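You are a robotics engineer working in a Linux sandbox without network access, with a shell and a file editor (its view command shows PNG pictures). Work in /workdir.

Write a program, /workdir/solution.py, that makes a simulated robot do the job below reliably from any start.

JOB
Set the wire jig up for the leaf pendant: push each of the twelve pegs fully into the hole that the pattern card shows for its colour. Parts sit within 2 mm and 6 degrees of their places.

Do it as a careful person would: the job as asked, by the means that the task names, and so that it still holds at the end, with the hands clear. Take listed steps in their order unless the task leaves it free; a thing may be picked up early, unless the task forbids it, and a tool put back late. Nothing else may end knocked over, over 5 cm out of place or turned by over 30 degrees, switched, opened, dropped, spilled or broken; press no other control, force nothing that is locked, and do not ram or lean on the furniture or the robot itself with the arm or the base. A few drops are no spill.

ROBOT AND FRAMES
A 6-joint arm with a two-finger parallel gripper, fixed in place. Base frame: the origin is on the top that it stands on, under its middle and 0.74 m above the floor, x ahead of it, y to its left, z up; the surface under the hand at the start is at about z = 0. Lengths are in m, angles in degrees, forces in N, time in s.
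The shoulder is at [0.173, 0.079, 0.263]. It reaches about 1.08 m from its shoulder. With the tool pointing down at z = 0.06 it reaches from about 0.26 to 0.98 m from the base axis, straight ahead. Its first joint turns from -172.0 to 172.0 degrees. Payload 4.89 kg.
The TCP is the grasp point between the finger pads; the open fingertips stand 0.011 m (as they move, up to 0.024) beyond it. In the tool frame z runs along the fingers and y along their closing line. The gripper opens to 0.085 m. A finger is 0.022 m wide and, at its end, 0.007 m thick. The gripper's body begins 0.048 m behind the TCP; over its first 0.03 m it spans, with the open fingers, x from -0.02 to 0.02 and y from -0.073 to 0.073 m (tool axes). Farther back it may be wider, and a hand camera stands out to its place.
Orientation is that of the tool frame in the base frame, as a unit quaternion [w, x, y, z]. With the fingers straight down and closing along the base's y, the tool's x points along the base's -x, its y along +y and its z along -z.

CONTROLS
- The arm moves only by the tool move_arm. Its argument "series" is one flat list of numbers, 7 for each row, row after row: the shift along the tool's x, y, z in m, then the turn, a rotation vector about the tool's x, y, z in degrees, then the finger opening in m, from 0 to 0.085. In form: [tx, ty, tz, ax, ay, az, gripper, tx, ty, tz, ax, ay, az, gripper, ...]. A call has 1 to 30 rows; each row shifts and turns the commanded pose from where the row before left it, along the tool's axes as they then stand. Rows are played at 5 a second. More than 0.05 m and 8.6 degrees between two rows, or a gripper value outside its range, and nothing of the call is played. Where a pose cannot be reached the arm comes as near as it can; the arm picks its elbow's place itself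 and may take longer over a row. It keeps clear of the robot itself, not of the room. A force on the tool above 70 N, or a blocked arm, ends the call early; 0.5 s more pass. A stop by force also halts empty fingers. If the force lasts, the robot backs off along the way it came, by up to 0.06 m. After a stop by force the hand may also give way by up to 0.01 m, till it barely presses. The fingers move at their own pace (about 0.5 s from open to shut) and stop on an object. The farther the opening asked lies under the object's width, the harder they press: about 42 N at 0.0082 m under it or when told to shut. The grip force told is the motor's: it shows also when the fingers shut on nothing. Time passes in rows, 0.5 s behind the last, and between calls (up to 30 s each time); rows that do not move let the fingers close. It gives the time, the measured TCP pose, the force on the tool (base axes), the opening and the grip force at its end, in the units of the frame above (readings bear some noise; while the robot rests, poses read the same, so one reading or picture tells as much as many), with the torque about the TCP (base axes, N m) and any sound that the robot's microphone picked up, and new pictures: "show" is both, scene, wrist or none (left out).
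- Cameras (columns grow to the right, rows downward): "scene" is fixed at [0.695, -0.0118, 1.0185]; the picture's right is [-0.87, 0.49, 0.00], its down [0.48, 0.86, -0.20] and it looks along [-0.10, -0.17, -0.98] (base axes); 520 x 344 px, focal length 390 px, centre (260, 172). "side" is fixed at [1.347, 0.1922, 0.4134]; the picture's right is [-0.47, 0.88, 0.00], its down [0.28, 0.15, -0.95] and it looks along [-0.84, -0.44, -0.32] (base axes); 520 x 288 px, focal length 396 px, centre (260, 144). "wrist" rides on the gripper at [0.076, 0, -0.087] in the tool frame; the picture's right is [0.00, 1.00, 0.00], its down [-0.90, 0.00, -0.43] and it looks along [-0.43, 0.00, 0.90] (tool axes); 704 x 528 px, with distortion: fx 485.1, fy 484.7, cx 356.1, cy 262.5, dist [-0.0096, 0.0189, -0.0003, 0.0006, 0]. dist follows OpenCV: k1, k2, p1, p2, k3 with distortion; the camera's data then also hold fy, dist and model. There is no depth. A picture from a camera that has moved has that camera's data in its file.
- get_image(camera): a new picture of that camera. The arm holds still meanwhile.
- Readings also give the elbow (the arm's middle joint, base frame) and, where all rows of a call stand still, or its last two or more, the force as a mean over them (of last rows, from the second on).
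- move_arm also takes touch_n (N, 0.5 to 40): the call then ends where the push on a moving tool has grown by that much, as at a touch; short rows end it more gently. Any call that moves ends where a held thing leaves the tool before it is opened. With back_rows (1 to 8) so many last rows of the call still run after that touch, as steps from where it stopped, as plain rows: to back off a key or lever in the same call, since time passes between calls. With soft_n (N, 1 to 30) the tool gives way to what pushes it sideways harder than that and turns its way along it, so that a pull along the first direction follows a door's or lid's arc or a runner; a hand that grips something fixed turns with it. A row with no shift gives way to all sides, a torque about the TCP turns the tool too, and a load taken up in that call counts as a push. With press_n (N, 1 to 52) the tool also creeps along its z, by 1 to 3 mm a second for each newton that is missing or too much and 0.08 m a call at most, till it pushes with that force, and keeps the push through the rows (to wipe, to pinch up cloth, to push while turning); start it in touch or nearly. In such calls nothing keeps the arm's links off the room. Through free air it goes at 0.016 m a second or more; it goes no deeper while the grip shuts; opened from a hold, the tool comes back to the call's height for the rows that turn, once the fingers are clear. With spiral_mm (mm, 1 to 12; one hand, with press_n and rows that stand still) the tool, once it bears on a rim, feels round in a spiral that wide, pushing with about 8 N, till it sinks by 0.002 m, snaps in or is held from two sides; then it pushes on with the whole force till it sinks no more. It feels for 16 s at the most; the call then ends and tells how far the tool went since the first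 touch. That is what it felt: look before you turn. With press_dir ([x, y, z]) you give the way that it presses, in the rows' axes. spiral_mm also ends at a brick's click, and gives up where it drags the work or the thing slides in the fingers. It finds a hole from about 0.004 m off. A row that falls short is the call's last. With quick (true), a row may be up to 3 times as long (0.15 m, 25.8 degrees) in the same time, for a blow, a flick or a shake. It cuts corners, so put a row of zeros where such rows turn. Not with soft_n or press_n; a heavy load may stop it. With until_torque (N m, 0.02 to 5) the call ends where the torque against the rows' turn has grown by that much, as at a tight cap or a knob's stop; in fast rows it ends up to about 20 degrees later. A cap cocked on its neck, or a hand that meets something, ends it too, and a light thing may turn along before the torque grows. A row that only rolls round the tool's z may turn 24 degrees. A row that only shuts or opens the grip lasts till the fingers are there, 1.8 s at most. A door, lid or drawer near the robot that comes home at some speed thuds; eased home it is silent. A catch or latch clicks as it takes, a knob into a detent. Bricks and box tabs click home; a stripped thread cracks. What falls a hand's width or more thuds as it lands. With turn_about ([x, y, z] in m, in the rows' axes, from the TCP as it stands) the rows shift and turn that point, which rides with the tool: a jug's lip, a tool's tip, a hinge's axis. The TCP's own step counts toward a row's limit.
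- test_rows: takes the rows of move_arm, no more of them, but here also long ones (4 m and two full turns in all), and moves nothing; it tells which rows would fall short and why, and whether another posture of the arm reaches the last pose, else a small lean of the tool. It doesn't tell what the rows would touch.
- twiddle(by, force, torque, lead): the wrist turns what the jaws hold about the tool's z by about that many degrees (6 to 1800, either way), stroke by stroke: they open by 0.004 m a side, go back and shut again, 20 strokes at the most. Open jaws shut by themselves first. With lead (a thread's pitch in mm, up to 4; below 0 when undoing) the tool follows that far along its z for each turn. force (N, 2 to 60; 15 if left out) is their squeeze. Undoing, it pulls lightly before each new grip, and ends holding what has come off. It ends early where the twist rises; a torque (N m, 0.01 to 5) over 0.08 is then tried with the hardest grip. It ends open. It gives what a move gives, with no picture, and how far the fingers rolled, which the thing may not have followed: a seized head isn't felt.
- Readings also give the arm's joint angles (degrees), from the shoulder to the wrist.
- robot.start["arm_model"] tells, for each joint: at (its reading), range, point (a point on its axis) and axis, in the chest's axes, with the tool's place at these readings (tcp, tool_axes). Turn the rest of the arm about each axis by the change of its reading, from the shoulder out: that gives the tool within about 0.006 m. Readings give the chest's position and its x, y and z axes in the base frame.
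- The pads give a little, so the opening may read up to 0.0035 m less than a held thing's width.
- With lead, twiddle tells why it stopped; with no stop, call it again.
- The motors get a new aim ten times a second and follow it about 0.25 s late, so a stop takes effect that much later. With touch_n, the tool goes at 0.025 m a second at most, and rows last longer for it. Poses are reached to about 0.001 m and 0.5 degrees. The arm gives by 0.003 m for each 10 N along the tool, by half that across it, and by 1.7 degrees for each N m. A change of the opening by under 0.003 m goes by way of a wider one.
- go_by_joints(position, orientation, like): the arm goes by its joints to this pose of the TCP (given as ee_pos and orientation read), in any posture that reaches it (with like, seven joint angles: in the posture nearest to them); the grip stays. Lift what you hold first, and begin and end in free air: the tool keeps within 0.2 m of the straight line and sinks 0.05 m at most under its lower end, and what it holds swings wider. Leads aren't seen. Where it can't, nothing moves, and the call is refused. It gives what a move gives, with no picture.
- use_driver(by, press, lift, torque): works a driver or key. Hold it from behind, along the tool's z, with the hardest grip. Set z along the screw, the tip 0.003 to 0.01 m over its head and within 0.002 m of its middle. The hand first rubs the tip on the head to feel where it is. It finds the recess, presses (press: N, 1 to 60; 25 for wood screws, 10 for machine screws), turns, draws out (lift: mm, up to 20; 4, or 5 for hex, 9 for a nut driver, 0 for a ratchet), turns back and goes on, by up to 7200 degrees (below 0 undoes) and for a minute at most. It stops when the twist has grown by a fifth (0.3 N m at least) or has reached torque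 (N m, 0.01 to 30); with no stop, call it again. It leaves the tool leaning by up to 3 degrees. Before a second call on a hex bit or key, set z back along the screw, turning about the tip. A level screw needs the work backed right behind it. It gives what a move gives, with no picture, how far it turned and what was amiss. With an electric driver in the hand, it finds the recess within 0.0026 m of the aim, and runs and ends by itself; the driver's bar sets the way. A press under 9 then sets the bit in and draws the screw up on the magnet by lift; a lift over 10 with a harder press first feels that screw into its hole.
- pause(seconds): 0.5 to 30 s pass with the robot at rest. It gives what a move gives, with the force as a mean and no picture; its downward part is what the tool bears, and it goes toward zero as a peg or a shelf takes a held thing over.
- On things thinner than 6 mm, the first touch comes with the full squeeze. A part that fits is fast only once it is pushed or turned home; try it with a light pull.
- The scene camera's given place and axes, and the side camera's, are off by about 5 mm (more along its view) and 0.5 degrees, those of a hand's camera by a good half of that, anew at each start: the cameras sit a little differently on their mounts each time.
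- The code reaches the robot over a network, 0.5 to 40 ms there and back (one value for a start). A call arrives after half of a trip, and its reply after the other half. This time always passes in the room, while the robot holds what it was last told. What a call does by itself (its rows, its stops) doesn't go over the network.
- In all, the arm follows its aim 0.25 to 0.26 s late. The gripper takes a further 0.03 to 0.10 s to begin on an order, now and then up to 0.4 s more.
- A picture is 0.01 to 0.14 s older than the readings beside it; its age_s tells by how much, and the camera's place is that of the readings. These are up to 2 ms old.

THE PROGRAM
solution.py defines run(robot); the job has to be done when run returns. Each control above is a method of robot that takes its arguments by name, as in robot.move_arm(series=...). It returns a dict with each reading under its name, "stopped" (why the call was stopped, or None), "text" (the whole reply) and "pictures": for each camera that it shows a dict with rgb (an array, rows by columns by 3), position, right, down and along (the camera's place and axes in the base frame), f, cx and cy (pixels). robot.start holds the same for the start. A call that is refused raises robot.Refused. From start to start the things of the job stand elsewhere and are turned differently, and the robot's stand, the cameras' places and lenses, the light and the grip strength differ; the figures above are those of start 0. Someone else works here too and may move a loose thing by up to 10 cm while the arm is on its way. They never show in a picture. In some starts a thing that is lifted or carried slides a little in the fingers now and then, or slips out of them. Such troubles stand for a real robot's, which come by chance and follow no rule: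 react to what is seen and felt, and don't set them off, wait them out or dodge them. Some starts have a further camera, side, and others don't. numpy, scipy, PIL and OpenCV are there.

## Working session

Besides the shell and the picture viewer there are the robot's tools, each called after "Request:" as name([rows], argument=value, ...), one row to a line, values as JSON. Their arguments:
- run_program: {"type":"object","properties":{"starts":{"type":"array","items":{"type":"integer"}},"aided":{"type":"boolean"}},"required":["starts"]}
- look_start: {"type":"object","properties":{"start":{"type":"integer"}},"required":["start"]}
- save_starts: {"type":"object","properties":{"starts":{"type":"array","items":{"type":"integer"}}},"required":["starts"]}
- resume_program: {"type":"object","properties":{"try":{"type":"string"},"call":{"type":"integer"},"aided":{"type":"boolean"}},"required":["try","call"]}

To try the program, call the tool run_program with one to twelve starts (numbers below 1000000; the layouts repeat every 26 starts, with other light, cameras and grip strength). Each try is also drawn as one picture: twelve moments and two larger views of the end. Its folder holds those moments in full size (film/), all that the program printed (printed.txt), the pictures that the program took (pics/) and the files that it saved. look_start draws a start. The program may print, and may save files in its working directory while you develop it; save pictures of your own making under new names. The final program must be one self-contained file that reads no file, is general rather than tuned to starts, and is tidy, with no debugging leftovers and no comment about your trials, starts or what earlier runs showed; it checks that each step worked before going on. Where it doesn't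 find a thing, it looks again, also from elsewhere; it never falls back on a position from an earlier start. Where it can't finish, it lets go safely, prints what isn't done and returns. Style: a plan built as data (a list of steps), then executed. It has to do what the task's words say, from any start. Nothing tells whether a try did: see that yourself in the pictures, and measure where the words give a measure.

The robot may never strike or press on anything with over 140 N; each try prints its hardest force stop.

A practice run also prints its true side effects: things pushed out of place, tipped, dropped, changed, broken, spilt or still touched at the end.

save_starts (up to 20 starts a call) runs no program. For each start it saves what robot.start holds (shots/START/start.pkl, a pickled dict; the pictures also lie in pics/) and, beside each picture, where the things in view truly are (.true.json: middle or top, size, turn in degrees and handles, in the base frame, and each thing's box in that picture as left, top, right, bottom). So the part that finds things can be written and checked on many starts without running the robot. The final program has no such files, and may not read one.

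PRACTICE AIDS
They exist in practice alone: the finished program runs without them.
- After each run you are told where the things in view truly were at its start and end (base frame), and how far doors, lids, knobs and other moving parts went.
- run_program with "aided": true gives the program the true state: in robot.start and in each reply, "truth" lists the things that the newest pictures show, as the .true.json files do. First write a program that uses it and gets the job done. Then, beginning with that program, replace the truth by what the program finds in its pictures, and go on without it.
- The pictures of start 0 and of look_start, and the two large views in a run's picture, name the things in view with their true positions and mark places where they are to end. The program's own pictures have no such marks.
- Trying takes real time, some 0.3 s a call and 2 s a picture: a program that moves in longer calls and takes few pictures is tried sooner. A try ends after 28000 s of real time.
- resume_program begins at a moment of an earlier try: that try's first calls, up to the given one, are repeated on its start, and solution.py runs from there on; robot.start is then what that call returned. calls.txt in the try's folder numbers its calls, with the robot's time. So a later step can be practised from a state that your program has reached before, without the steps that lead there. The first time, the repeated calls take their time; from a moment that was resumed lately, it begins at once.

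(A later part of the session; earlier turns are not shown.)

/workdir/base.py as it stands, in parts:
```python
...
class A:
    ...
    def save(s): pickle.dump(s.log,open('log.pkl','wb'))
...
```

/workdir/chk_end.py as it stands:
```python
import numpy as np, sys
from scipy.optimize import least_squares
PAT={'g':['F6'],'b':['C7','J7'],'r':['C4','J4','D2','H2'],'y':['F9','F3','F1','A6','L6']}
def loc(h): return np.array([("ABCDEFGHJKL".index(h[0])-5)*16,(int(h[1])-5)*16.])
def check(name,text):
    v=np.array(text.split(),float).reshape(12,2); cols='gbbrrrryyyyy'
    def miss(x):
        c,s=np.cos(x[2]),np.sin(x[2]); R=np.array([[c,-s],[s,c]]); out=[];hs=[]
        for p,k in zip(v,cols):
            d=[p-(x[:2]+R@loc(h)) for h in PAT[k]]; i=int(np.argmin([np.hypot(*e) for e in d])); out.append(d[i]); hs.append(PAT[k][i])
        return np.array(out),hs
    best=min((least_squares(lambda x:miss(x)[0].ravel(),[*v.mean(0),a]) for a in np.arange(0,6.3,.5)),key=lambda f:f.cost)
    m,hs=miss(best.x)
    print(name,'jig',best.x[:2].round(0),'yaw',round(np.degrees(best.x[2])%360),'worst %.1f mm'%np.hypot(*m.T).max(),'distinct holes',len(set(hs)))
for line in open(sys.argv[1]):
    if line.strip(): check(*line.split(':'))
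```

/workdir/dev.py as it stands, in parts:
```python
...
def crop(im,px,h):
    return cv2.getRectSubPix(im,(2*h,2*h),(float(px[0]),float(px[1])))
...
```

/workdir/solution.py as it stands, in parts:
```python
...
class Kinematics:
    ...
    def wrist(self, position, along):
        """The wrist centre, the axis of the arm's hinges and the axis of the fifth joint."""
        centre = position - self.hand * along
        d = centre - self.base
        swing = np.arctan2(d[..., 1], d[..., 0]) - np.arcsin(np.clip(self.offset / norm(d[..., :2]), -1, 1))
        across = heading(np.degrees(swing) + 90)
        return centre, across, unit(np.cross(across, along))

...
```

Request:
run_program(starts=[218,219,220,221,222,223,224,225], aided=false)

```text
start 218: the program ran to its end; ended at 465 s after 216 calls; force stops 0; side effects: none; picture: runs/023_start218/film.png
truly, at the start (base frame, m): green jig peg middle [0.775, -0.33, 0.015], turned -117.0 degrees; blue jig peg middle [0.405, -0.083, 0.016], turned -11.0 degrees; blue jig peg middle [0.904, -0.209, 0.016], turned 162.0 degrees; red jig peg middle [0.588, -0.063, 0.016], turned 80.0 degrees; red jig peg middle [0.299, -0.294, 0.016], turned 116.0 degrees; red jig peg middle [0.435, -0.303, 0.016], turned -21.0 degrees; red jig peg middle [0.742, -0.085, 0.016], turned 174.0 degrees; yellow jig peg middle [0.544, -0.119, 0.006], turned -1.0 degrees; yellow jig peg middle [0.642, -0.332, 0.016], turned -6.0 degrees; yellow jig peg middle [0.317, -0.216, 0.016], turned -169.0 degrees; yellow jig peg middle [0.572, -0.337, 0.016], turned -14.0 degrees; yellow jig peg middle [0.619, -0.114, 0.016], turned -124.0 degrees
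truly, at the end (base frame, m): green jig peg middle [0.605, -0.246, 0.032], turned 167.0 degrees; blue jig peg middle [0.557, -0.262, 0.032], turned -25.0 degrees; blue jig peg middle [0.653, -0.262, 0.032], turned 124.0 degrees; red jig peg middle [0.573, -0.182, 0.032], turned 102.0 degrees; red jig peg middle [0.557, -0.214, 0.032], turned 154.0 degrees; red jig peg middle [0.653, -0.214, 0.032], turned 2.0 degrees; red jig peg middle [0.637, -0.182, 0.032], turned 167.0 degrees; yellow jig peg middle [0.525, -0.246, 0.032], turned -49.0 degrees; yellow jig peg middle [0.605, -0.294, 0.032], turned -6.0 degrees; yellow jig peg middle [0.685, -0.246, 0.032], turned -138.0 degrees; yellow jig peg middle [0.605, -0.198, 0.032], turned 1.0 degrees; yellow jig peg middle [0.605, -0.166, 0.032], turned -94.0 degrees; peg holder middle [0.415, -0.205, 0.011], turned -180.0 degrees; peg holder middle [0.805, -0.205, 0.011], turned -180.0 degrees; pattern card middle [0.635, -0.474, 0.133], turned -178.0 degrees
All 12 pegs are home.

start 219: the program ran to its end; ended at 506 s after 230 calls; force stops 0; side effects: none; picture: runs/023_start219/film.png
truly, at the start (base frame, m): green jig peg middle [0.463, -0.865, 0.016], turned 2.0 degrees; blue jig peg middle [0.41, -0.547, 0.016], turned 79.0 degrees; blue jig peg middle [0.507, -0.703, 0.016], turned -54.0 degrees; red jig peg middle [0.339, -0.478, 0.016], turned 75.0 degrees; red jig peg middle [0.074, -0.456, 0.008], turned -65.0 degrees; red jig peg middle [0.278, -0.411, 0.016], turned 41.0 degrees; red jig peg middle [0.247, -0.711, 0.016], turned -148.0 degrees; yellow jig peg middle [0.558, -0.644, 0.016], turned 170.0 degrees; yellow jig peg middle [0.375, -0.815, 0.016], turned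 5.0 degrees; yellow jig peg middle [0.272, -0.771, 0.016], turned 93.0 degrees; yellow jig peg middle [0.103, -0.556, 0.016], turned -73.0 degrees; yellow jig peg middle [0.139, -0.578, 0.016], turned 137.0 degrees
truly, at the end (base frame, m): green jig peg middle [0.29, -0.637, 0.032], turned -45.0 degrees; blue jig peg middle [0.244, -0.614, 0.032], turned 80.0 degrees; blue jig peg middle [0.312, -0.682, 0.032], turned -16.0 degrees; red jig peg middle [0.357, -0.614, 0.032], turned 44.0 degrees; red jig peg middle [0.312, -0.569, 0.032], turned 34.0 degrees; red jig peg middle [0.346, -0.649, 0.032], turned 49.0 degrees; red jig peg middle [0.278, -0.58, 0.032], turned -140.0 degrees; yellow jig peg middle [0.323, -0.603, 0.032], turned -175.0 degrees; yellow jig peg middle [0.233, -0.581, 0.032], turned -63.0 degrees; yellow jig peg middle [0.345, -0.58, 0.032], turned -117.0 degrees; yellow jig peg middle [0.346, -0.694, 0.032], turned -51.0 degrees; yellow jig peg middle [0.255, -0.671, 0.032], turned 115.0 degrees; peg holder middle [0.426, -0.746, 0.011], turned 131.0 degrees; peg holder middle [0.189, -0.427, 0.011], turned 118.0 degrees; pattern card middle [0.095, -0.774, 0.133], turned 135.0 degrees
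set peg F6 green: the green peg has moved
All 12 pegs are home.

start 220: the program ran to its end; ended at 526 s after 241 calls; force stops 0; side effects: none; picture: runs/023_start220/film.png
truly, at the start (base frame, m): green jig peg middle [0.803, -0.091, 0.016], turned 99.0 degrees; blue jig peg middle [0.503, -0.239, 0.016], turned -34.0 degrees; blue jig peg middle [1.057, -0.283, 0.016], turned -121.0 degrees; red jig peg middle [0.9, -0.111, 0.016], turned 74.0 degrees; red jig peg middle [0.46, -0.302, 0.016], turned 124.0 degrees; red jig peg middle [0.483, -0.219, 0.016], turned 136.0 degrees; red jig peg middle [0.812, -0.326, 0.016], turned 62.0 degrees; yellow jig peg middle [0.968, -0.091, 0.016], turned -139.0 degrees; yellow jig peg middle [0.676, -0.055, 0.016], turned 90.0 degrees; yellow jig peg middle [0.718, -0.333, 0.016], turned 104.0 degrees; yellow jig peg middle [0.68, -0.114, 0.006], turned 0.0 degrees; yellow jig peg middle [0.447, -0.167, 0.016], turned 67.0 degrees; blue wire reel middle [0.36, -0.22, 0.015], turned 180.0 degrees; green wire reel middle [0.36, -0.31, 0.015], turned -160.0 degrees; red wire reel middle [0.36, -0.13, 0.015], turned -140.0 degrees; felt washer middle [0.265, -0.215, 0.004], turned 0.0 degrees
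truly, at the end (base frame, m): green jig peg middle [0.755, -0.246, 0.032], turned 84.0 degrees; blue jig peg middle [0.707, -0.262, 0.032], turned 24.0 degrees; blue jig peg middle [0.803, -0.262, 0.032], turned -151.0 degrees; red jig peg middle [0.803, -0.214, 0.032], turned 67.0 degrees; red jig peg middle [0.723, -0.182, 0.032], turned -148.0 degrees; red jig peg middle [0.707, -0.214, 0.032], turned 151.0 degrees; red jig peg middle [0.787, -0.182, 0.032], turned -42.0 degrees; yellow jig peg middle [0.755, -0.198, 0.032], turned -154.0 degrees; yellow jig peg middle [0.755, -0.166, 0.032], turned 105.0 degrees; yellow jig peg middle [0.835, -0.246, 0.032], turned 81.0 degrees; yellow jig peg middle [0.675, -0.246, 0.032], turned -166.0 degrees; yellow jig peg middle [0.755, -0.294, 0.032], turned 112.0 degrees; peg holder middle [0.587, -0.112, 0.011], turned 170.0 degrees; peg holder middle [0.955, -0.205, 0.011], turned -180.0 degrees; pattern card middle [0.769, -0.466, 0.133], turned -177.0 degrees
set peg H2 red: the arm stopped: stopped in row 12: the held thing left the tool; the commanded pose is now the measured one
All 12 pegs are home.

start 221: the program ran to its end; ended at 479 s after 226 calls; force stops 0; side effects: none; picture: runs/023_start221/film.png
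truly, at the start (base frame, m): green jig peg middle [0.521, -0.664, 0.016], turned -163.0 degrees; blue jig peg middle [0.183, -0.669, 0.016], turned -48.0 degrees; blue jig peg middle [0.558, -0.695, 0.016], turned 118.0 degrees; red jig peg middle [0.6, -0.773, 0.016], turned 45.0 degrees; red jig peg middle [0.094, -0.521, 0.016], turned 132.0 degrees; red jig peg middle [0.451, -0.543, 0.016], turned -38.0 degrees; red jig peg middle [0.258, -0.724, 0.016], turned 139.0 degrees; yellow jig peg middle [0.603, -0.71, 0.016], turned 176.0 degrees; yellow jig peg middle [0.491, -0.932, 0.016], turned -107.0 degrees; yellow jig peg middle [0.405, -0.579, 0.016], turned -96.0 degrees; yellow jig peg middle [0.288, -0.766, 0.006], turned 136.0 degrees; yellow jig peg middle [0.339, -0.447, 0.016], turned 82.0 degrees; peg holder middle [0.219, -0.509, 0.011], turned 135.0 degrees; red wire reel middle [0.127, -0.311, 0.015], turned 175.0 degrees; blue wire reel middle [0.064, -0.375, 0.015], turned 135.0 degrees
truly, at the end (base frame, m): green jig peg middle [0.325, -0.672, 0.032], turned -178.0 degrees; blue jig peg middle [0.28, -0.649, 0.032], turned -18.0 degrees; blue jig peg middle [0.347, -0.718, 0.032], turned 104.0 degrees; red jig peg middle [0.347, -0.604, 0.032], turned -133.0 degrees; red jig peg middle [0.313, -0.616, 0.032], turned 154.0 degrees; red jig peg middle [0.381, -0.684, 0.032], turned -46.0 degrees; red jig peg middle [0.393, -0.65, 0.032], turned 124.0 degrees; yellow jig peg middle [0.382, -0.616, 0.032], turned 138.0 degrees; yellow jig peg middle [0.382, -0.729, 0.032], turned -63.0 degrees; yellow jig peg middle [0.291, -0.707, 0.032], turned -111.0 degrees; yellow jig peg middle [0.268, -0.616, 0.032], turned -23.0 degrees; yellow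 jig peg middle [0.359, -0.638, 0.032], turned 67.0 degrees; peg holder middle [0.219, -0.509, 0.011], turned 135.0 degrees; peg holder middle [0.495, -0.785, 0.011], turned 135.0 degrees; pattern card middle [0.158, -0.831, 0.133], turned 133.0 degrees
set peg H2 red: the red peg has moved
All 12 pegs are home.

start 222: the program ran to its end; ended at 473 s after 224 calls; force stops 0; side effects: none; picture: runs/023_start222/film.png
truly, at the start (base frame, m): green jig peg middle [0.941, -0.164, 0.016], turned 46.0 degrees; blue jig peg middle [0.315, -0.266, 0.016], turned 100.0 degrees; blue jig peg middle [0.875, -0.336, 0.016], turned -1.0 degrees; red jig peg middle [0.893, -0.086, 0.016], turned -142.0 degrees; red jig peg middle [0.425, -0.115, 0.016], turned 147.0 degrees; red jig peg middle [0.778, -0.334, 0.016], turned -72.0 degrees; red jig peg middle [0.748, -0.075, 0.016], turned -64.0 degrees; yellow jig peg middle [0.586, -0.063, 0.016], turned -36.0 degrees; yellow jig peg middle [0.678, -0.098, 0.016], turned 114.0 degrees; yellow jig peg middle [0.465, -0.113, 0.016], turned -22.0 degrees; yellow jig peg middle [0.461, -0.066, 0.016], turned 96.0 degrees; yellow jig peg middle [0.649, -0.112, 0.016], turned -64.0 degrees; red wire reel middle [0.26, -0.13, 0.015], turned -140.0 degrees; peg holder middle [0.417, -0.264, 0.011], turned -179.0 degrees; blue wire reel middle [0.26, -0.22, 0.015], turned 180.0 degrees; felt washer middle [0.165, -0.13, 0.004], turned 0.0 degrees
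truly, at the end (base frame, m): green jig peg middle [0.655, -0.246, 0.032], turned 31.0 degrees; blue jig peg middle [0.607, -0.262, 0.032], turned -76.0 degrees; blue jig peg middle [0.703, -0.262, 0.032], turned 36.0 degrees; red jig peg middle [0.623, -0.182, 0.032], turned -127.0 degrees; red jig peg middle [0.703, -0.214, 0.032], turned 155.0 degrees; red jig peg middle [0.687, -0.182, 0.032], turned -117.0 degrees; red jig peg middle [0.607, -0.214, 0.032], turned -79.0 degrees; yellow jig peg middle [0.655, -0.166, 0.032], turned 39.0 degrees; yellow jig peg middle [0.735, -0.246, 0.032], turned 47.0 degrees; yellow jig peg middle [0.575, -0.246, 0.032], turned -14.0 degrees; yellow jig peg middle [0.655, -0.198, 0.032], turned 141.0 degrees; yellow jig peg middle [0.655, -0.294, 0.032], turned -79.0 degrees; peg holder middle [0.855, -0.205, 0.011], turned -180.0 degrees; peg holder middle [0.417, -0.264, 0.011], turned -179.0 degrees; pattern card middle [0.703, -0.467, 0.133], turned -179.0 degrees
set peg J7 blue: the blue peg slipped out of the fingers
All 12 pegs are home.

start 223: the program ran to its end; ended at 425 s after 204 calls; force stops 0; side effects: none; picture: runs/023_start223/film.png
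truly, at the start (base frame, m): green jig peg middle [0.158, 0.81, 0.016], turned -137.0 degrees; blue jig peg middle [0.055, 0.555, 0.016], turned -145.0 degrees; blue jig peg middle [0.325, 0.877, 0.016], turned -162.0 degrees; red jig peg middle [0.293, 0.793, 0.016], turned 35.0 degrees; red jig peg middle [0.228, 0.361, 0.016], turned 115.0 degrees; red jig peg middle [0.13, 0.39, 0.016], turned 20.0 degrees; red jig peg middle [0.225, 0.952, 0.016], turned 1.0 degrees; yellow jig peg middle [0.055, 0.844, 0.016], turned -58.0 degrees; yellow jig peg middle [0.347, 0.686, 0.016], turned -168.0 degrees; yellow jig peg middle [0.122, 0.356, 0.016], turned -43.0 degrees; yellow jig peg middle [0.361, 0.532, 0.006], turned -73.0 degrees; yellow jig peg middle [0.287, 0.421, 0.016], turned 13.0 degrees; peg holder middle [0.266, 0.468, 0.011], turned -72.0 degrees; red wire reel middle [0.13, 0.26, 0.015], turned -50.0 degrees; blue wire reel middle [0.22, 0.26, 0.015], turned -90.0 degrees
truly, at the end (base frame, m): green jig peg middle [0.246, 0.655, 0.032], turned -144.0 degrees; blue jig peg middle [0.262, 0.703, 0.032], turned -145.0 degrees; blue jig peg middle [0.262, 0.607, 0.032], turned -154.0 degrees; red jig peg middle [0.182, 0.623, 0.032], turned 58.0 degrees; red jig peg middle [0.214, 0.607, 0.032], turned 130.0 degrees; red jig peg middle [0.214, 0.703, 0.032], turned 28.0 degrees; red jig peg middle [0.182, 0.687, 0.032], turned -82.0 degrees; yellow jig peg middle [0.198, 0.655, 0.032], turned -118.0 degrees; yellow jig peg middle [0.294, 0.655, 0.032], turned -168.0 degrees; yellow jig peg middle [0.166, 0.655, 0.032], turned -133.0 degrees; yellow jig peg middle [0.246, 0.575, 0.032], turned 64.0 degrees; yellow jig peg middle [0.246, 0.735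, 0.032], turned -122.0 degrees; peg holder middle [0.181, 0.869, 0.011], turned -92.0 degrees; peg holder middle [0.266, 0.468, 0.011], turned -72.0 degrees; pattern card middle [0.477, 0.666, 0.133], turned -89.0 degrees
All 12 pegs are home.

start 224: the program ran to its end; ended at 428 s after 205 calls; force stops 0; side effects: none; picture: runs/023_start224/film.png
truly, at the start (base frame, m): green jig peg middle [0.789, -0.063, 0.016], turned 65.0 degrees; blue jig peg middle [0.614, -0.072, 0.016], turned 156.0 degrees; blue jig peg middle [0.833, -0.251, 0.016], turned 107.0 degrees; red jig peg middle [0.592, -0.344, 0.016], turned 150.0 degrees; red jig peg middle [0.63, -0.334, 0.016], turned 155.0 degrees; red jig peg middle [0.389, -0.336, 0.016], turned 20.0 degrees; red jig peg middle [0.822, -0.179, 0.016], turned 140.0 degrees; yellow jig peg middle [0.532, -0.088, 0.016], turned -90.0 degrees; yellow jig peg middle [0.441, -0.073, 0.016], turned -93.0 degrees; yellow jig peg middle [0.682, -0.073, 0.016], turned 155.0 degrees; yellow jig peg middle [0.309, -0.094, 0.016], turned 24.0 degrees; yellow jig peg middle [0.301, -0.142, 0.016], turned -81.0 degrees; peg holder middle [0.755, -0.205, 0.011], turned -180.0 degrees; peg holder middle [0.365, -0.205, 0.011], turned -180.0 degrees
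truly, at the end (base frame, m): green jig peg middle [0.555, -0.246, 0.032], turned 43.0 degrees; blue jig peg middle [0.507, -0.262, 0.032], turned 141.0 degrees; blue jig peg middle [0.603, -0.262, 0.032], turned 99.0 degrees; red jig peg middle [0.587, -0.182, 0.032], turned 164.0 degrees; red jig peg middle [0.523, -0.182, 0.032], turned -175.0 degrees; red jig peg middle [0.507, -0.214, 0.032], turned 42.0 degrees; red jig peg middle [0.603, -0.214, 0.032], turned 124.0 degrees; yellow jig peg middle [0.555, -0.166, 0.032], turned -28.0 degrees; yellow jig peg middle [0.475, -0.246, 0.032], turned -123.0 degrees; yellow jig peg middle [0.555, -0.198, 0.032], turned 140.0 degrees; yellow jig peg middle [0.555, -0.294, 0.032], turned 2.0 degrees; yellow jig peg middle [0.635, -0.246, 0.032], turned -51.0 degrees; peg holder middle [0.365, -0.205, 0.011], turned -180.0 degrees; peg holder middle [0.755, -0.205, 0.011], turned -180.0 degrees; pattern card middle [0.553, -0.471, 0.133], turned -179.0 degrees
All 12 pegs are home.

start 225: the program ran to its end; ended at 428 s after 200 calls; force stops 0; side effects: none; picture: runs/023_start225/film.png
truly, at the start (base frame, m): green jig peg middle [0.245, -0.783, 0.016], turned 55.0 degrees; blue jig peg middle [0.238, -0.457, 0.016], turned 21.0 degrees; blue jig peg middle [0.52, -0.783, 0.016], turned -161.0 degrees; red jig peg middle [0.419, -0.632, 0.016], turned -166.0 degrees; red jig peg middle [0.174, -0.387, 0.016], turned -132.0 degrees; red jig peg middle [0.154, -0.7, 0.016], turned -159.0 degrees; red jig peg middle [0.458, -0.844, 0.016], turned 28.0 degrees; yellow jig peg middle [0.435, -0.876, 0.016], turned 140.0 degrees; yellow jig peg middle [0.361, -0.857, 0.016], turned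 -40.0 degrees; yellow jig peg middle [0.232, -0.519, 0.016], turned 144.0 degrees; yellow jig peg middle [0.049, -0.58, 0.016], turned -56.0 degrees; yellow jig peg middle [0.093, -0.457, 0.016], turned -73.0 degrees
truly, at the end (base frame, m): green jig peg middle [0.254, -0.673, 0.032], turned 54.0 degrees; blue jig peg middle [0.276, -0.717, 0.032], turned 21.0 degrees; blue jig peg middle [0.209, -0.65, 0.032], turned -154.0 degrees; red jig peg middle [0.31, -0.684, 0.032], turned -173.0 degrees; red jig peg middle [0.242, -0.616, 0.032], turned -124.0 degrees; red jig peg middle [0.276, -0.605, 0.032], turned -129.0 degrees; red jig peg middle [0.322, -0.65, 0.032], turned 13.0 degrees; yellow jig peg middle [0.287, -0.639, 0.032], turned 178.0 degrees; yellow jig peg middle [0.311, -0.616, 0.032], turned -77.0 degrees; yellow jig peg middle [0.197, -0.616, 0.032], turned 114.0 degrees; yellow jig peg middle [0.31, -0.729, 0.032], turned -33.0 degrees; yellow jig peg middle [0.22, -0.706, 0.032], turned -35.0 degrees; peg holder middle [0.149, -0.521, 0.011], turned 131.0 degrees; peg holder middle [0.424, -0.785, 0.011], turned 135.0 degrees; pattern card middle [0.111, -0.858, 0.133], turned 135.0 degrees
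All 12 pegs are home.
```

Request:
run_program(starts=[226,227,228,229,230,231,232,233], aided=false)

```text
start 226: the program ran to its end; ended at 455 s after 214 calls; force stops 0; side effects: none; picture: runs/024_start226/film.png
truly, at the start (base frame, m): green jig peg middle [0.518, -0.7, 0.016], turned -148.0 degrees; blue jig peg middle [0.197, -0.371, 0.016], turned -177.0 degrees; blue jig peg middle [0.122, -0.672, 0.016], turned 76.0 degrees; red jig peg middle [0.34, -0.572, 0.016], turned 74.0 degrees; red jig peg middle [0.236, -0.768, 0.016], turned -34.0 degrees; red jig peg middle [0.31, -0.53, 0.016], turned -122.0 degrees; red jig peg middle [0.348, -0.901, 0.016], turned 82.0 degrees; yellow jig peg middle [0.45, -0.673, 0.016], turned 75.0 degrees; yellow jig peg middle [0.403, -0.604, 0.016], turned -50.0 degrees; yellow jig peg middle [0.105, -0.414, 0.016], turned 6.0 degrees; yellow jig peg middle [0.132, -0.62, 0.016], turned -35.0 degrees; yellow jig peg middle [0.299, -0.466, 0.016], turned -97.0 degrees
truly, at the end (base frame, m): green jig peg middle [0.254, -0.673, 0.032], turned -163.0 degrees; blue jig peg middle [0.209, -0.65, 0.032], turned 109.0 degrees; blue jig peg middle [0.277, -0.718, 0.032], turned 106.0 degrees; red jig peg middle [0.276, -0.605, 0.032], turned -40.0 degrees; red jig peg middle [0.322, -0.65, 0.032], turned 131.0 degrees; red jig peg middle [0.311, -0.684, 0.032], turned -122.0 degrees; red jig peg middle [0.243, -0.616, 0.032], turned 74.0 degrees; yellow jig peg middle [0.287, -0.639, 0.032], turned 60.0 degrees; yellow jig peg middle [0.31, -0.615, 0.032], turned 145.0 degrees; yellow jig peg middle [0.197, -0.616, 0.032], turned -61.0 degrees; yellow jig peg middle [0.31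, -0.729, 0.032], turned 4.0 degrees; yellow jig peg middle [0.22, -0.706, 0.032], turned -127.0 degrees; peg holder middle [0.148, -0.509, 0.011], turned 135.0 degrees; peg holder middle [0.371, -0.807, 0.011], turned 139.0 degrees; pattern card middle [0.111, -0.858, 0.133], turned 134.0 degrees
set peg C4 red: the red peg has moved
All 12 pegs are home.

start 227: the program ran to its end; ended at 417 s after 196 calls; force stops 0; side effects: none; picture: runs/024_start227/film.png
truly, at the start (base frame, m): green jig peg middle [0.396, -0.543, 0.015], turned -48.0 degrees; blue jig peg middle [0.285, -0.404, 0.016], turned 126.0 degrees; blue jig peg middle [0.549, -0.857, 0.016], turned -75.0 degrees; red jig peg middle [0.48, -0.631, 0.016], turned 151.0 degrees; red jig peg middle [0.187, -0.398, 0.016], turned 98.0 degrees; red jig peg middle [0.154, -0.471, 0.016], turned -26.0 degrees; red jig peg middle [0.393, -0.846, 0.016], turned -11.0 degrees; yellow jig peg middle [0.556, -0.712, 0.016], turned 146.0 degrees; yellow jig peg middle [0.356, -0.479, 0.016], turned -142.0 degrees; yellow jig peg middle [0.111, -0.466, 0.016], turned -65.0 degrees; yellow jig peg middle [0.445, -0.59, 0.016], turned 5.0 degrees; yellow jig peg middle [0.148, -0.637, 0.016], turned 126.0 degrees; peg holder middle [0.219, -0.509, 0.011], turned 135.0 degrees; blue wire reel middle [0.064, -0.375, 0.015], turned 135.0 degrees; red wire reel middle [0.127, -0.311, 0.015], turned 175.0 degrees; green wire reel middle [0.0, -0.438, 0.015], turned 155.0 degrees
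truly, at the end (base frame, m): green jig peg middle [0.324, -0.673, 0.032], turned -9.0 degrees; blue jig peg middle [0.28, -0.65, 0.032], turned 133.0 degrees; blue jig peg middle [0.347, -0.718, 0.032], turned -59.0 degrees; red jig peg middle [0.381, -0.684, 0.032], turned 143.0 degrees; red jig peg middle [0.347, -0.604, 0.032], turned 143.0 degrees; red jig peg middle [0.313, -0.616, 0.032], turned -10.0 degrees; red jig peg middle [0.392, -0.65, 0.032], turned 34.0 degrees; yellow jig peg middle [0.381, -0.729, 0.032], turned 64.0 degrees; yellow jig peg middle [0.359, -0.638, 0.032], turned -149.0 degrees; yellow jig peg middle [0.381, -0.616, 0.032], turned -15.0 degrees; yellow jig peg middle [0.291, -0.706, 0.032], turned 7.0 degrees; yellow jig peg middle [0.268, -0.616, 0.032], turned 133.0 degrees; peg holder middle [0.219, -0.509, 0.011], turned 135.0 degrees; peg holder middle [0.495, -0.785, 0.011], turned 135.0 degrees; pattern card middle [0.208, -0.872, 0.133], turned 137.0 degrees
All 12 pegs are home.

start 228: the program ran to its end; ended at 418 s after 199 calls; force stops 0; side effects: none; picture: runs/024_start228/film.png
truly, at the start (base frame, m): green jig peg middle [0.19, -0.677, 0.016], turned -41.0 degrees; blue jig peg middle [0.435, -0.535, 0.016], turned -120.0 degrees; blue jig peg middle [0.504, -0.631, 0.016], turned -8.0 degrees; red jig peg middle [0.55, -0.77, 0.016], turned 158.0 degrees; red jig peg middle [0.078, -0.45, 0.016], turned 52.0 degrees; red jig peg middle [0.2, -0.329, 0.016], turned -11.0 degrees; red jig peg middle [0.358, -0.5, 0.016], turned 150.0 degrees; yellow jig peg middle [0.422, -0.891, 0.016], turned 83.0 degrees; yellow jig peg middle [0.38, -0.537, 0.016], turned 76.0 degrees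; yellow jig peg middle [0.311, -0.44, 0.016], turned -132.0 degrees; yellow jig peg middle [0.164, -0.356, 0.016], turned -25.0 degrees; peg holder middle [0.184, -0.474, 0.011], turned 135.0 degrees; red wire reel middle [0.092, -0.276, 0.015], turned 175.0 degrees; blue wire reel middle [0.028, -0.339, 0.015], turned 135.0 degrees; peg holder middle [0.46, -0.749, 0.011], turned 135.0 degrees; green wire reel middle [-0.035, -0.403, 0.015], turned 155.0 degrees
truly, at the end (base frame, m): green jig peg middle [0.289, -0.637, 0.032], turned -33.0 degrees; blue jig peg middle [0.245, -0.614, 0.032], turned 166.0 degrees; blue jig peg middle [0.312, -0.683, 0.032], turned -14.0 degrees; red jig peg middle [0.278, -0.581, 0.032], turned 143.0 degrees; red jig peg middle [0.357, -0.615, 0.032], turned -38.0 degrees; red jig peg middle [0.312, -0.569, 0.032], turned 109.0 degrees; red jig peg middle [0.346, -0.649, 0.032], turned 142.0 degrees; yellow jig peg middle [0.233, -0.58, 0.032], turned 75.0 degrees; yellow jig peg middle [0.346, -0.693, 0.032], turned 23.0 degrees; yellow jig peg middle [0.323, -0.603, 0.032], turned -133.0 degrees; yellow jig peg middle [0.346, -0.58, 0.032], turned 50.0 degrees; yellow jig peg middle [0.255, -0.671, 0.032], turned -134.0 degrees; peg holder middle [0.184, -0.474, 0.011], turned 135.0 degrees; peg holder middle [0.46, -0.749, 0.011], turned 135.0 degrees; pattern card middle [0.112, -0.786, 0.133], turned 136.0 degrees
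All 12 pegs are home.

start 229: the program ran to its end; ended at 426 s after 200 calls; force stops 0; side effects: none; picture: runs/024_start229/film.png
truly, at the start (base frame, m): green jig peg middle [0.734, -0.15, 0.016], turned 40.0 degrees; blue jig peg middle [0.398, -0.13, 0.016], turned -60.0 degrees; blue jig peg middle [0.851, -0.257, 0.016], turned -128.0 degrees; red jig peg middle [0.537, -0.156, 0.008], turned 178.0 degrees; red jig peg middle [0.327, -0.165, 0.016], turned -76.0 degrees; red jig peg middle [0.279, -0.333, 0.016], turned 27.0 degrees; red jig peg middle [0.853, -0.16, 0.016], turned -85.0 degrees; yellow jig peg middle [0.506, -0.15, 0.016], turned -126.0 degrees; yellow jig peg middle [0.564, -0.388, 0.016], turned 54.0 degrees; yellow jig peg middle [0.257, -0.283, 0.016], turned -108.0 degrees; yellow jig peg middle [0.255, -0.251, 0.016], turned -91.0 degrees; yellow jig peg middle [0.269, -0.187, 0.016], turned -130.0 degrees; peg holder middle [0.365, -0.255, 0.011], turned -180.0 degrees; green wire reel middle [0.16, -0.36, 0.015], turned -160.0 degrees; blue wire reel middle [0.16, -0.27, 0.015], turned 180.0 degrees; pattern card middle [0.561, -0.522, 0.133], turned -178.0 degrees
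truly, at the end (base frame, m): green jig peg middle [0.555, -0.296, 0.032], turned 17.0 degrees; blue jig peg middle [0.603, -0.312, 0.032], turned -59.0 degrees; blue jig peg middle [0.507, -0.312, 0.032], turned -129.0 degrees; red jig peg middle [0.523, -0.232, 0.032], turned 113.0 degrees; red jig peg middle [0.603, -0.264, 0.032], turned -54.0 degrees; red jig peg middle [0.507, -0.264, 0.032], turned 57.0 degrees; red jig peg middle [0.587, -0.232, 0.032], turned -107.0 degrees; yellow jig peg middle [0.555, -0.248, 0.032], turned -133.0 degrees; yellow jig peg middle [0.475, -0.296, 0.032], turned 136.0 degrees; yellow jig peg middle [0.555, -0.216, 0.032], turned 12.0 degrees; yellow jig peg middle [0.555, -0.344, 0.032], turned -106.0 degrees; yellow jig peg middle [0.635, -0.296, 0.032], turned -40.0 degrees; peg holder middle [0.365, -0.255, 0.011], turned -180.0 degrees; peg holder middle [0.755, -0.255, 0.011], turned -180.0 degrees; pattern card middle [0.561, -0.522, 0.133], turned -178.0 degrees
All 12 pegs are home.

start 230: the program ran to its end; ended at 454 s after 218 calls; force stops 0; side effects: none; picture: runs/024_start230/film.png
truly, at the start (base frame, m): green jig peg middle [0.298, -0.527, 0.013], turned -6.0 degrees; blue jig peg middle [0.32, -0.485, 0.016], turned -46.0 degrees; blue jig peg middle [0.518, -0.675, 0.016], turned 57.0 degrees; red jig peg middle [0.33, -0.713, 0.016], turned 124.0 degrees; red jig peg middle [0.03, -0.46, 0.016], turned 59.0 degrees; red jig peg middle [0.147, -0.705, 0.008], turned 114.0 degrees; red jig peg middle [0.497, -0.779, 0.016], turned 52.0 degrees; yellow jig peg middle [0.24, -0.778, 0.016], turned 36.0 degrees; yellow jig peg middle [0.202, -0.734, 0.016], turned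 37.0 degrees; yellow jig peg middle [0.392, -0.632, 0.016], turned 8.0 degrees; yellow jig peg middle [0.058, -0.556, 0.016], turned -149.0 degrees; yellow jig peg middle [0.156, -0.34, 0.016], turned -95.0 degrees; green wire reel middle [-0.106, -0.403, 0.015], turned 155.0 degrees; pattern card middle [0.045, -0.763, 0.133], turned 135.0 degrees; blue wire reel middle [-0.042, -0.339, 0.015], turned 135.0 degrees; peg holder middle [0.163, -0.423, 0.011], turned 142.0 degrees
truly, at the end (base frame, m): green jig peg middle [0.219, -0.637, 0.032], turned -17.0 degrees; blue jig peg middle [0.173, -0.615, 0.032], turned -38.0 degrees; blue jig peg middle [0.241, -0.683, 0.032], turned 57.0 degrees; red jig peg middle [0.207, -0.58, 0.032], turned 117.0 degrees; red jig peg middle [0.275, -0.648, 0.032], turned 82.0 degrees; red jig peg middle [0.241, -0.569, 0.032], turned 14.0 degrees; red jig peg middle [0.287, -0.614, 0.032], turned 44.0 degrees; yellow jig peg middle [0.185, -0.671, 0.032], turned 36.0 degrees; yellow jig peg middle [0.275, -0.694, 0.032], turned 120.0 degrees; yellow jig peg middle [0.252, -0.603, 0.032], turned -7.0 degrees; yellow jig peg middle [0.275, -0.581, 0.032], turned 91.0 degrees; yellow jig peg middle [0.162, -0.581, 0.032], turned -87.0 degrees; peg holder middle [0.163, -0.423, 0.011], turned 142.0 degrees; peg holder middle [0.389, -0.75, 0.011], turned 135.0 degrees; pattern card middle [0.045, -0.763, 0.133], turned 135.0 degrees
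All 12 pegs are home.

start 231: the program ran to its end; ended at 400 s after 189 calls; force stops 0; side effects: none; picture: runs/024_start231/film.png
truly, at the start (base frame, m): green jig peg middle [0.888, -0.319, 0.016], turned -43.0 degrees; blue jig peg middle [0.394, -0.157, 0.016], turned -166.0 degrees; blue jig peg middle [0.922, -0.255, 0.016], turned 139.0 degrees; red jig peg middle [0.906, -0.115, 0.016], turned -19.0 degrees; red jig peg middle [0.357, -0.202, 0.016], turned 33.0 degrees; red jig peg middle [0.618, -0.088, 0.016], turned 117.0 degrees; red jig peg middle [0.618, -0.353, 0.016], turned -98.0 degrees; yellow jig peg middle [0.811, -0.103, 0.016], turned -74.0 degrees; yellow jig peg middle [0.844, -0.316, 0.016], turned 147.0 degrees; yellow jig peg middle [0.507, -0.097, 0.006], turned -173.0 degrees; yellow jig peg middle [0.671, -0.075, 0.016], turned -50.0 degrees; yellow jig peg middle [0.352, -0.246, 0.016], turned 19.0 degrees; peg holder middle [0.476, -0.195, 0.011], turned 178.0 degrees
truly, at the end (base frame, m): green jig peg middle [0.655, -0.246, 0.032], turned -51.0 degrees; blue jig peg middle [0.607, -0.262, 0.032], turned -165.0 degrees; blue jig peg middle [0.703, -0.262, 0.032], turned 116.0 degrees; red jig peg middle [0.687, -0.182, 0.032], turned 11.0 degrees; red jig peg middle [0.607, -0.214, 0.032], turned 57.0 degrees; red jig peg middle [0.703, -0.214, 0.032], turned 109.0 degrees; red jig peg middle [0.623, -0.182, 0.032], turned -38.0 degrees; yellow jig peg middle [0.735, -0.246, 0.032], turned -29.0 degrees; yellow jig peg middle [0.655, -0.198, 0.032], turned 148.0 degrees; yellow jig peg middle [0.575, -0.246, 0.032], turned 118.0 degrees; yellow jig peg middle [0.655, -0.294, 0.032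], turned -73.0 degrees; yellow jig peg middle [0.655, -0.166, 0.032], turned 11.0 degrees; peg holder middle [0.476, -0.195, 0.011], turned 178.0 degrees; peg holder middle [0.855, -0.205, 0.011], turned -180.0 degrees; pattern card middle [0.66, -0.474, 0.133], turned 180.0 degrees
All 12 pegs are home.

start 232: the program ran to its end; ended at 377 s after 188 calls; force stops 0; side effects: none; picture: runs/024_start232/film.png
truly, at the start (base frame, m): green jig peg middle [0.584, -0.753, 0.016], turned -60.0 degrees; blue jig peg middle [0.445, -0.617, 0.016], turned 166.0 degrees; blue jig peg middle [0.27, -0.742, 0.016], turned -126.0 degrees; red jig peg middle [0.472, -0.57, 0.016], turned -168.0 degrees; red jig peg middle [0.205, -0.551, 0.016], turned -113.0 degrees; red jig peg middle [0.407, -0.503, 0.016], turned 42.0 degrees; yellow jig peg middle [0.562, -0.696, 0.016], turned 72.0 degrees; yellow jig peg middle [0.338, -0.433, 0.016], turned 76.0 degrees; yellow jig peg middle [0.351, -0.795, 0.016], turned -103.0 degrees; yellow jig peg middle [0.403, -0.543, 0.016], turned 115.0 degrees; peg holder middle [0.184, -0.474, 0.011], turned 135.0 degrees; red wire reel middle [0.092, -0.276, 0.015], turned 175.0 degrees; blue wire reel middle [0.028, -0.339, 0.015], turned 135.0 degrees; pattern card middle [0.153, -0.813, 0.133], turned 137.0 degrees; green wire reel middle [-0.035, -0.403, 0.015], turned 155.0 degrees; peg holder middle [0.46, -0.749, 0.011], turned 135.0 degrees
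truly, at the end (base frame, m): green jig peg middle [0.289, -0.637, 0.032], turned -75.0 degrees; blue jig peg middle [0.312, -0.682, 0.032], turned -164.0 degrees; blue jig peg middle [0.244, -0.614, 0.032], turned -171.0 degrees; red jig peg middle [0.346, -0.649, 0.032], turned 177.0 degrees; red jig peg middle [0.312, -0.569, 0.032], turned 179.0 degrees; red jig peg middle [0.358, -0.614, 0.032], turned -92.0 degrees; red jig peg middle [0.278, -0.581, 0.032], turned 28.0 degrees; yellow jig peg middle [0.346, -0.58, 0.032], turned 124.0 degrees; yellow jig peg middle [0.323, -0.603, 0.032], turned 76.0 degrees; yellow jig peg middle [0.233, -0.581, 0.032], turned -110.0 degrees; yellow jig peg middle [0.346, -0.694, 0.032], turned -9.0 degrees; yellow jig peg middle [0.255, -0.671, 0.032], turned 100.0 degrees; peg holder middle [0.184, -0.474, 0.011], turned 135.0 degrees; peg holder middle [0.46, -0.749, 0.011], turned 135.0 degrees; pattern card middle [0.153, -0.813, 0.133], turned 137.0 degrees
All 12 pegs are home.

start 233: the program ran to its end; ended at 458 s after 209 calls; force stops 0; side effects: none; picture: runs/024_start233/film.png
truly, at the start (base frame, m): green jig peg middle [0.847, -0.293, 0.016], turned -68.0 degrees; blue jig peg middle [0.33, -0.207, 0.016], turned -105.0 degrees; blue jig peg middle [0.661, -0.411, 0.012], turned -11.0 degrees; red jig peg middle [0.61, -0.118, 0.016], turned 171.0 degrees; red jig peg middle [0.396, -0.399, 0.016], turned -24.0 degrees; red jig peg middle [0.654, -0.155, 0.008], turned 5.0 degrees; red jig peg middle [0.891, -0.217, 0.016], turned -86.0 degrees; yellow jig peg middle [0.58, -0.377, 0.016], turned -94.0 degrees; yellow jig peg middle [0.91, -0.312, 0.016], turned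 95.0 degrees; yellow jig peg middle [0.449, -0.357, 0.016], turned 94.0 degrees; yellow jig peg middle [0.539, -0.152, 0.016], turned 80.0 degrees; yellow jig peg middle [0.362, -0.342, 0.016], turned -121.0 degrees; peg holder middle [0.415, -0.255, 0.011], turned -180.0 degrees; blue wire reel middle [0.21, -0.27, 0.015], turned 180.0 degrees; red wire reel middle [0.21, -0.18, 0.015], turned -140.0 degrees; pattern card middle [0.61, -0.524, 0.133], turned 180.0 degrees
truly, at the end (base frame, m): green jig peg middle [0.605, -0.296, 0.032], turned -83.0 degrees; blue jig peg middle [0.653, -0.312, 0.032], turned -98.0 degrees; blue jig peg middle [0.557, -0.312, 0.032], turned 114.0 degrees; red jig peg middle [0.653, -0.264, 0.032], turned 165.0 degrees; red jig peg middle [0.557, -0.264, 0.032], turned -1.0 degrees; red jig peg middle [0.637, -0.232, 0.032], turned -99.0 degrees; red jig peg middle [0.573, -0.232, 0.032], turned -116.0 degrees; yellow jig peg middle [0.685, -0.296, 0.032], turned -12.0 degrees; yellow jig peg middle [0.605, -0.248, 0.032], turned 80.0 degrees; yellow jig peg middle [0.525, -0.296, 0.032], turned 147.0 degrees; yellow jig peg middle [0.605, -0.344, 0.032], turned 51.0 degrees; yellow jig peg middle [0.605, -0.216, 0.032], turned 74.0 degrees; peg holder middle [0.788, -0.217, 0.011], turned 175.0 degrees; peg holder middle [0.415, -0.255, 0.011], turned -180.0 degrees; pattern card middle [0.61, -0.524, 0.133], turned 180.0 degrees
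All 12 pegs are home.
```

```bash
cd /workdir && cat > ends23.txt <<'E'
218: 605 -246 557 -262 653 -262 573 -182 557 -214 653 -214 637 -182 525 -246 605 -294 685 -246 605 -198 605 -166
219: 290 -637 244 -614 312 -682 357 -614 312 -569 346 -649 278 -580 323 -603 233 -581 345 -580 346 -694 255 -671
220: 755 -246 707 -262 803 -262 803 -214 723 -182 707 -214 787 -182 755 -198 755 -166 835 -246 675 -246 755 -294
221: 325 -672 280 -649 347 -718 347 -604 313 -616 381 -684 393 -650 382 -616 382 -729 291 -707 268 -616 359 -638
222: 655 -246 607 -262 703 -262 623 -182 703 -214 687 -182 607 -214 655 -166 735 -246 575 -246 655 -198 655 -294
223: 246 655 262 703 262 607 182 623 214 607 214 703 182 687 198 655 294 655 166 655 246 575 246 735
224: 555 -246 507 -262 603 -262 587 -182 523 -182 507 -214 603 -214 555 -166 475 -246 555 -198 555 -294 635 -246
225: 254 -673 276 -717 209 -650 310 -684 242 -616 276 -605 322 -650 287 -639 311 -616 197 -616 310 -729 220 -706
226: 254 -673 209 -650 277 -718 276 -605 322 -650 311 -684 243 -616 287 -639 310 -615 197 -616 310 -729 220 -706
227: 324 -673 280 -650 347 -718 381 -684 347 -604 313 -616 392 -650 381 -729 359 -638 381 -616 291 -706 268 -616
228: 289 -637 245 -614 312 -683 278 -581 357 -615 312 -569 346 -649 233 -580 346 -693 323 -603 346 -580 255 -671
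229: 555 -296 603 -312 507 -312 523 -232 603 -264 507 -264 587 -232 555 -248 475 -296 555 -216 555 -344 635 -296
230: 219 -637 173 -615 241 -683 207 -580 275 -648 241 -569 287 -614 185 -671 275 -694 252 -603 275 -581 162 -581
231: 655 -246 607 -262 703 -262 687 -182 607 -214 703 -214 623 -182 735 -246 655 -198 575 -246 655 -294 655 -166
232: 289 -637 312 -682 244 -614 346 -649 312 -569 358 -614 278 -581 346 -580 323 -603 233 -581 346 -694 255 -671
233: 605 -296 653 -312 557 -312 653 -264 557 -264 637 -232 573 -232 685 -296 605 -248 525 -296 605 -344 605 -216
E
python3 chk_end.py ends23.txt
for d in runs/02[234]_start*; do cmp -s $d/solution.py solution.py || echo "differs $d"; done
grep -H -v "All 12" runs/02[234]_start*/printed.txt
grep -n "open(\|import os\|pickle\|truth\|start [0-9]" solution.py; wc -l solution.py
python3 - <<'E'
from PIL import Image
import glob
ds=sorted(glob.glob('/workdir/runs/02[234]_start*'))
W,H=260,195
m=Image.new('RGB',(W*6,H*5))
for i,d in enumerate(ds):
    f=sorted(glob.glob(d+'/pics/*wrist.png'))[-1]
    m.paste(Image.open(f).crop((60,0,644,438)).resize((W,H)),(i%6*W,i//6*H))
m.save('/workdir/v/final_ends.png')
E
```

```text
218 jig [ 605. -230.] yaw 180 worst 0.0 mm distinct holes 12
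219 jig [ 301. -626.] yaw 135 worst 0.9 mm distinct holes 12
220 jig [ 755. -230.] yaw 180 worst 0.0 mm distinct holes 12
221 jig [ 336. -661.] yaw 135 worst 0.9 mm distinct holes 12
222 jig [ 655. -230.] yaw 180 worst 0.0 mm distinct holes 12
223 jig [230. 655.] yaw 270 worst 0.0 mm distinct holes 12
224 jig [ 555. -230.] yaw 180 worst 0.0 mm distinct holes 12
225 jig [ 265. -661.] yaw 135 worst 0.9 mm distinct holes 12
226 jig [ 265. -661.] yaw 135 worst 1.0 mm distinct holes 12
227 jig [ 336. -661.] yaw 135 worst 0.8 mm distinct holes 12
228 jig [ 301. -626.] yaw 135 worst 0.9 mm distinct holes 12
229 jig [ 555. -280.] yaw 180 worst 0.0 mm distinct holes 12
230 jig [ 230. -626.] yaw 135 worst 0.7 mm distinct holes 12
231 jig [ 655. -230.] yaw 180 worst 0.0 mm distinct holes 12
232 jig [ 301. -626.] yaw 135 worst 0.9 mm distinct holes 12
233 jig [ 605. -280.] yaw 180 worst 0.0 mm distinct holes 12
runs/022_start211/printed.txt:set peg F1 yellow: the arm stopped: stopped in row 7: the held thing left the tool; the commanded pose is now the measured one
runs/022_start213/printed.txt:set peg F6 green: the green peg has moved
runs/022_start216/printed.txt:set peg L6 yellow: the yellow peg slipped out of the fingers
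runs/023_start219/printed.txt:set peg F6 green: the green peg has moved
runs/023_start220/printed.txt:set peg H2 red: the arm stopped: stopped in row 12: the held thing left the tool; the commanded pose is now the measured one
runs/023_start221/printed.txt:set peg H2 red: the red peg has moved
runs/023_start222/printed.txt:set peg J7 blue: the blue peg slipped out of the fingers
runs/024_start226/printed.txt:set peg C4 red: the red peg has moved
1653 solution.py
```

View /workdir/v/final_ends.png

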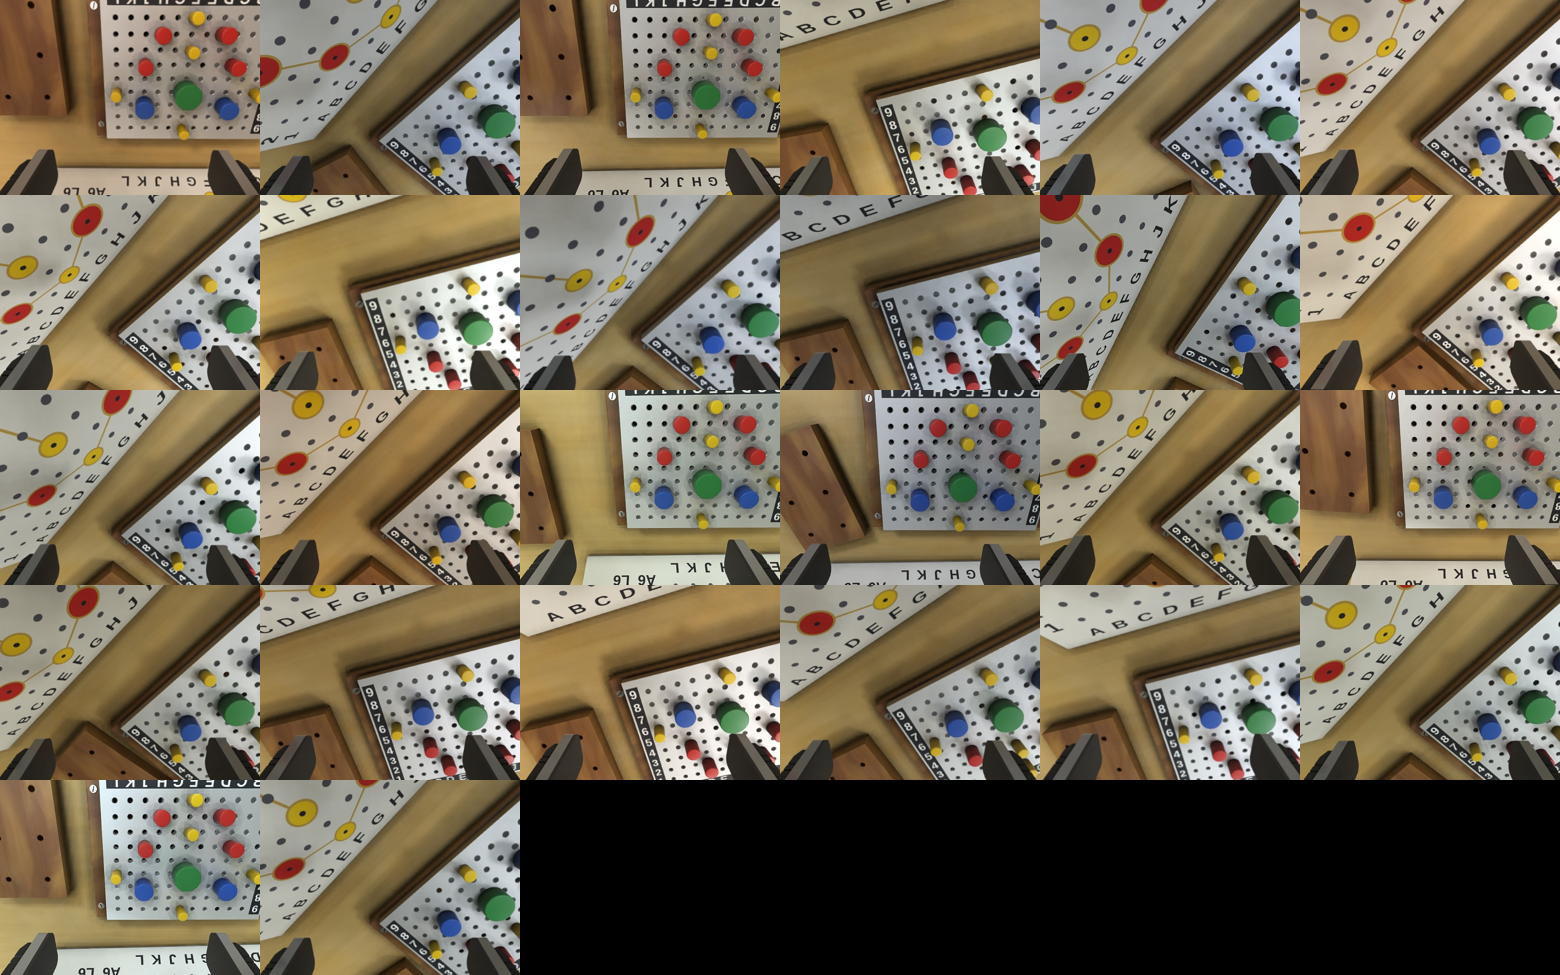

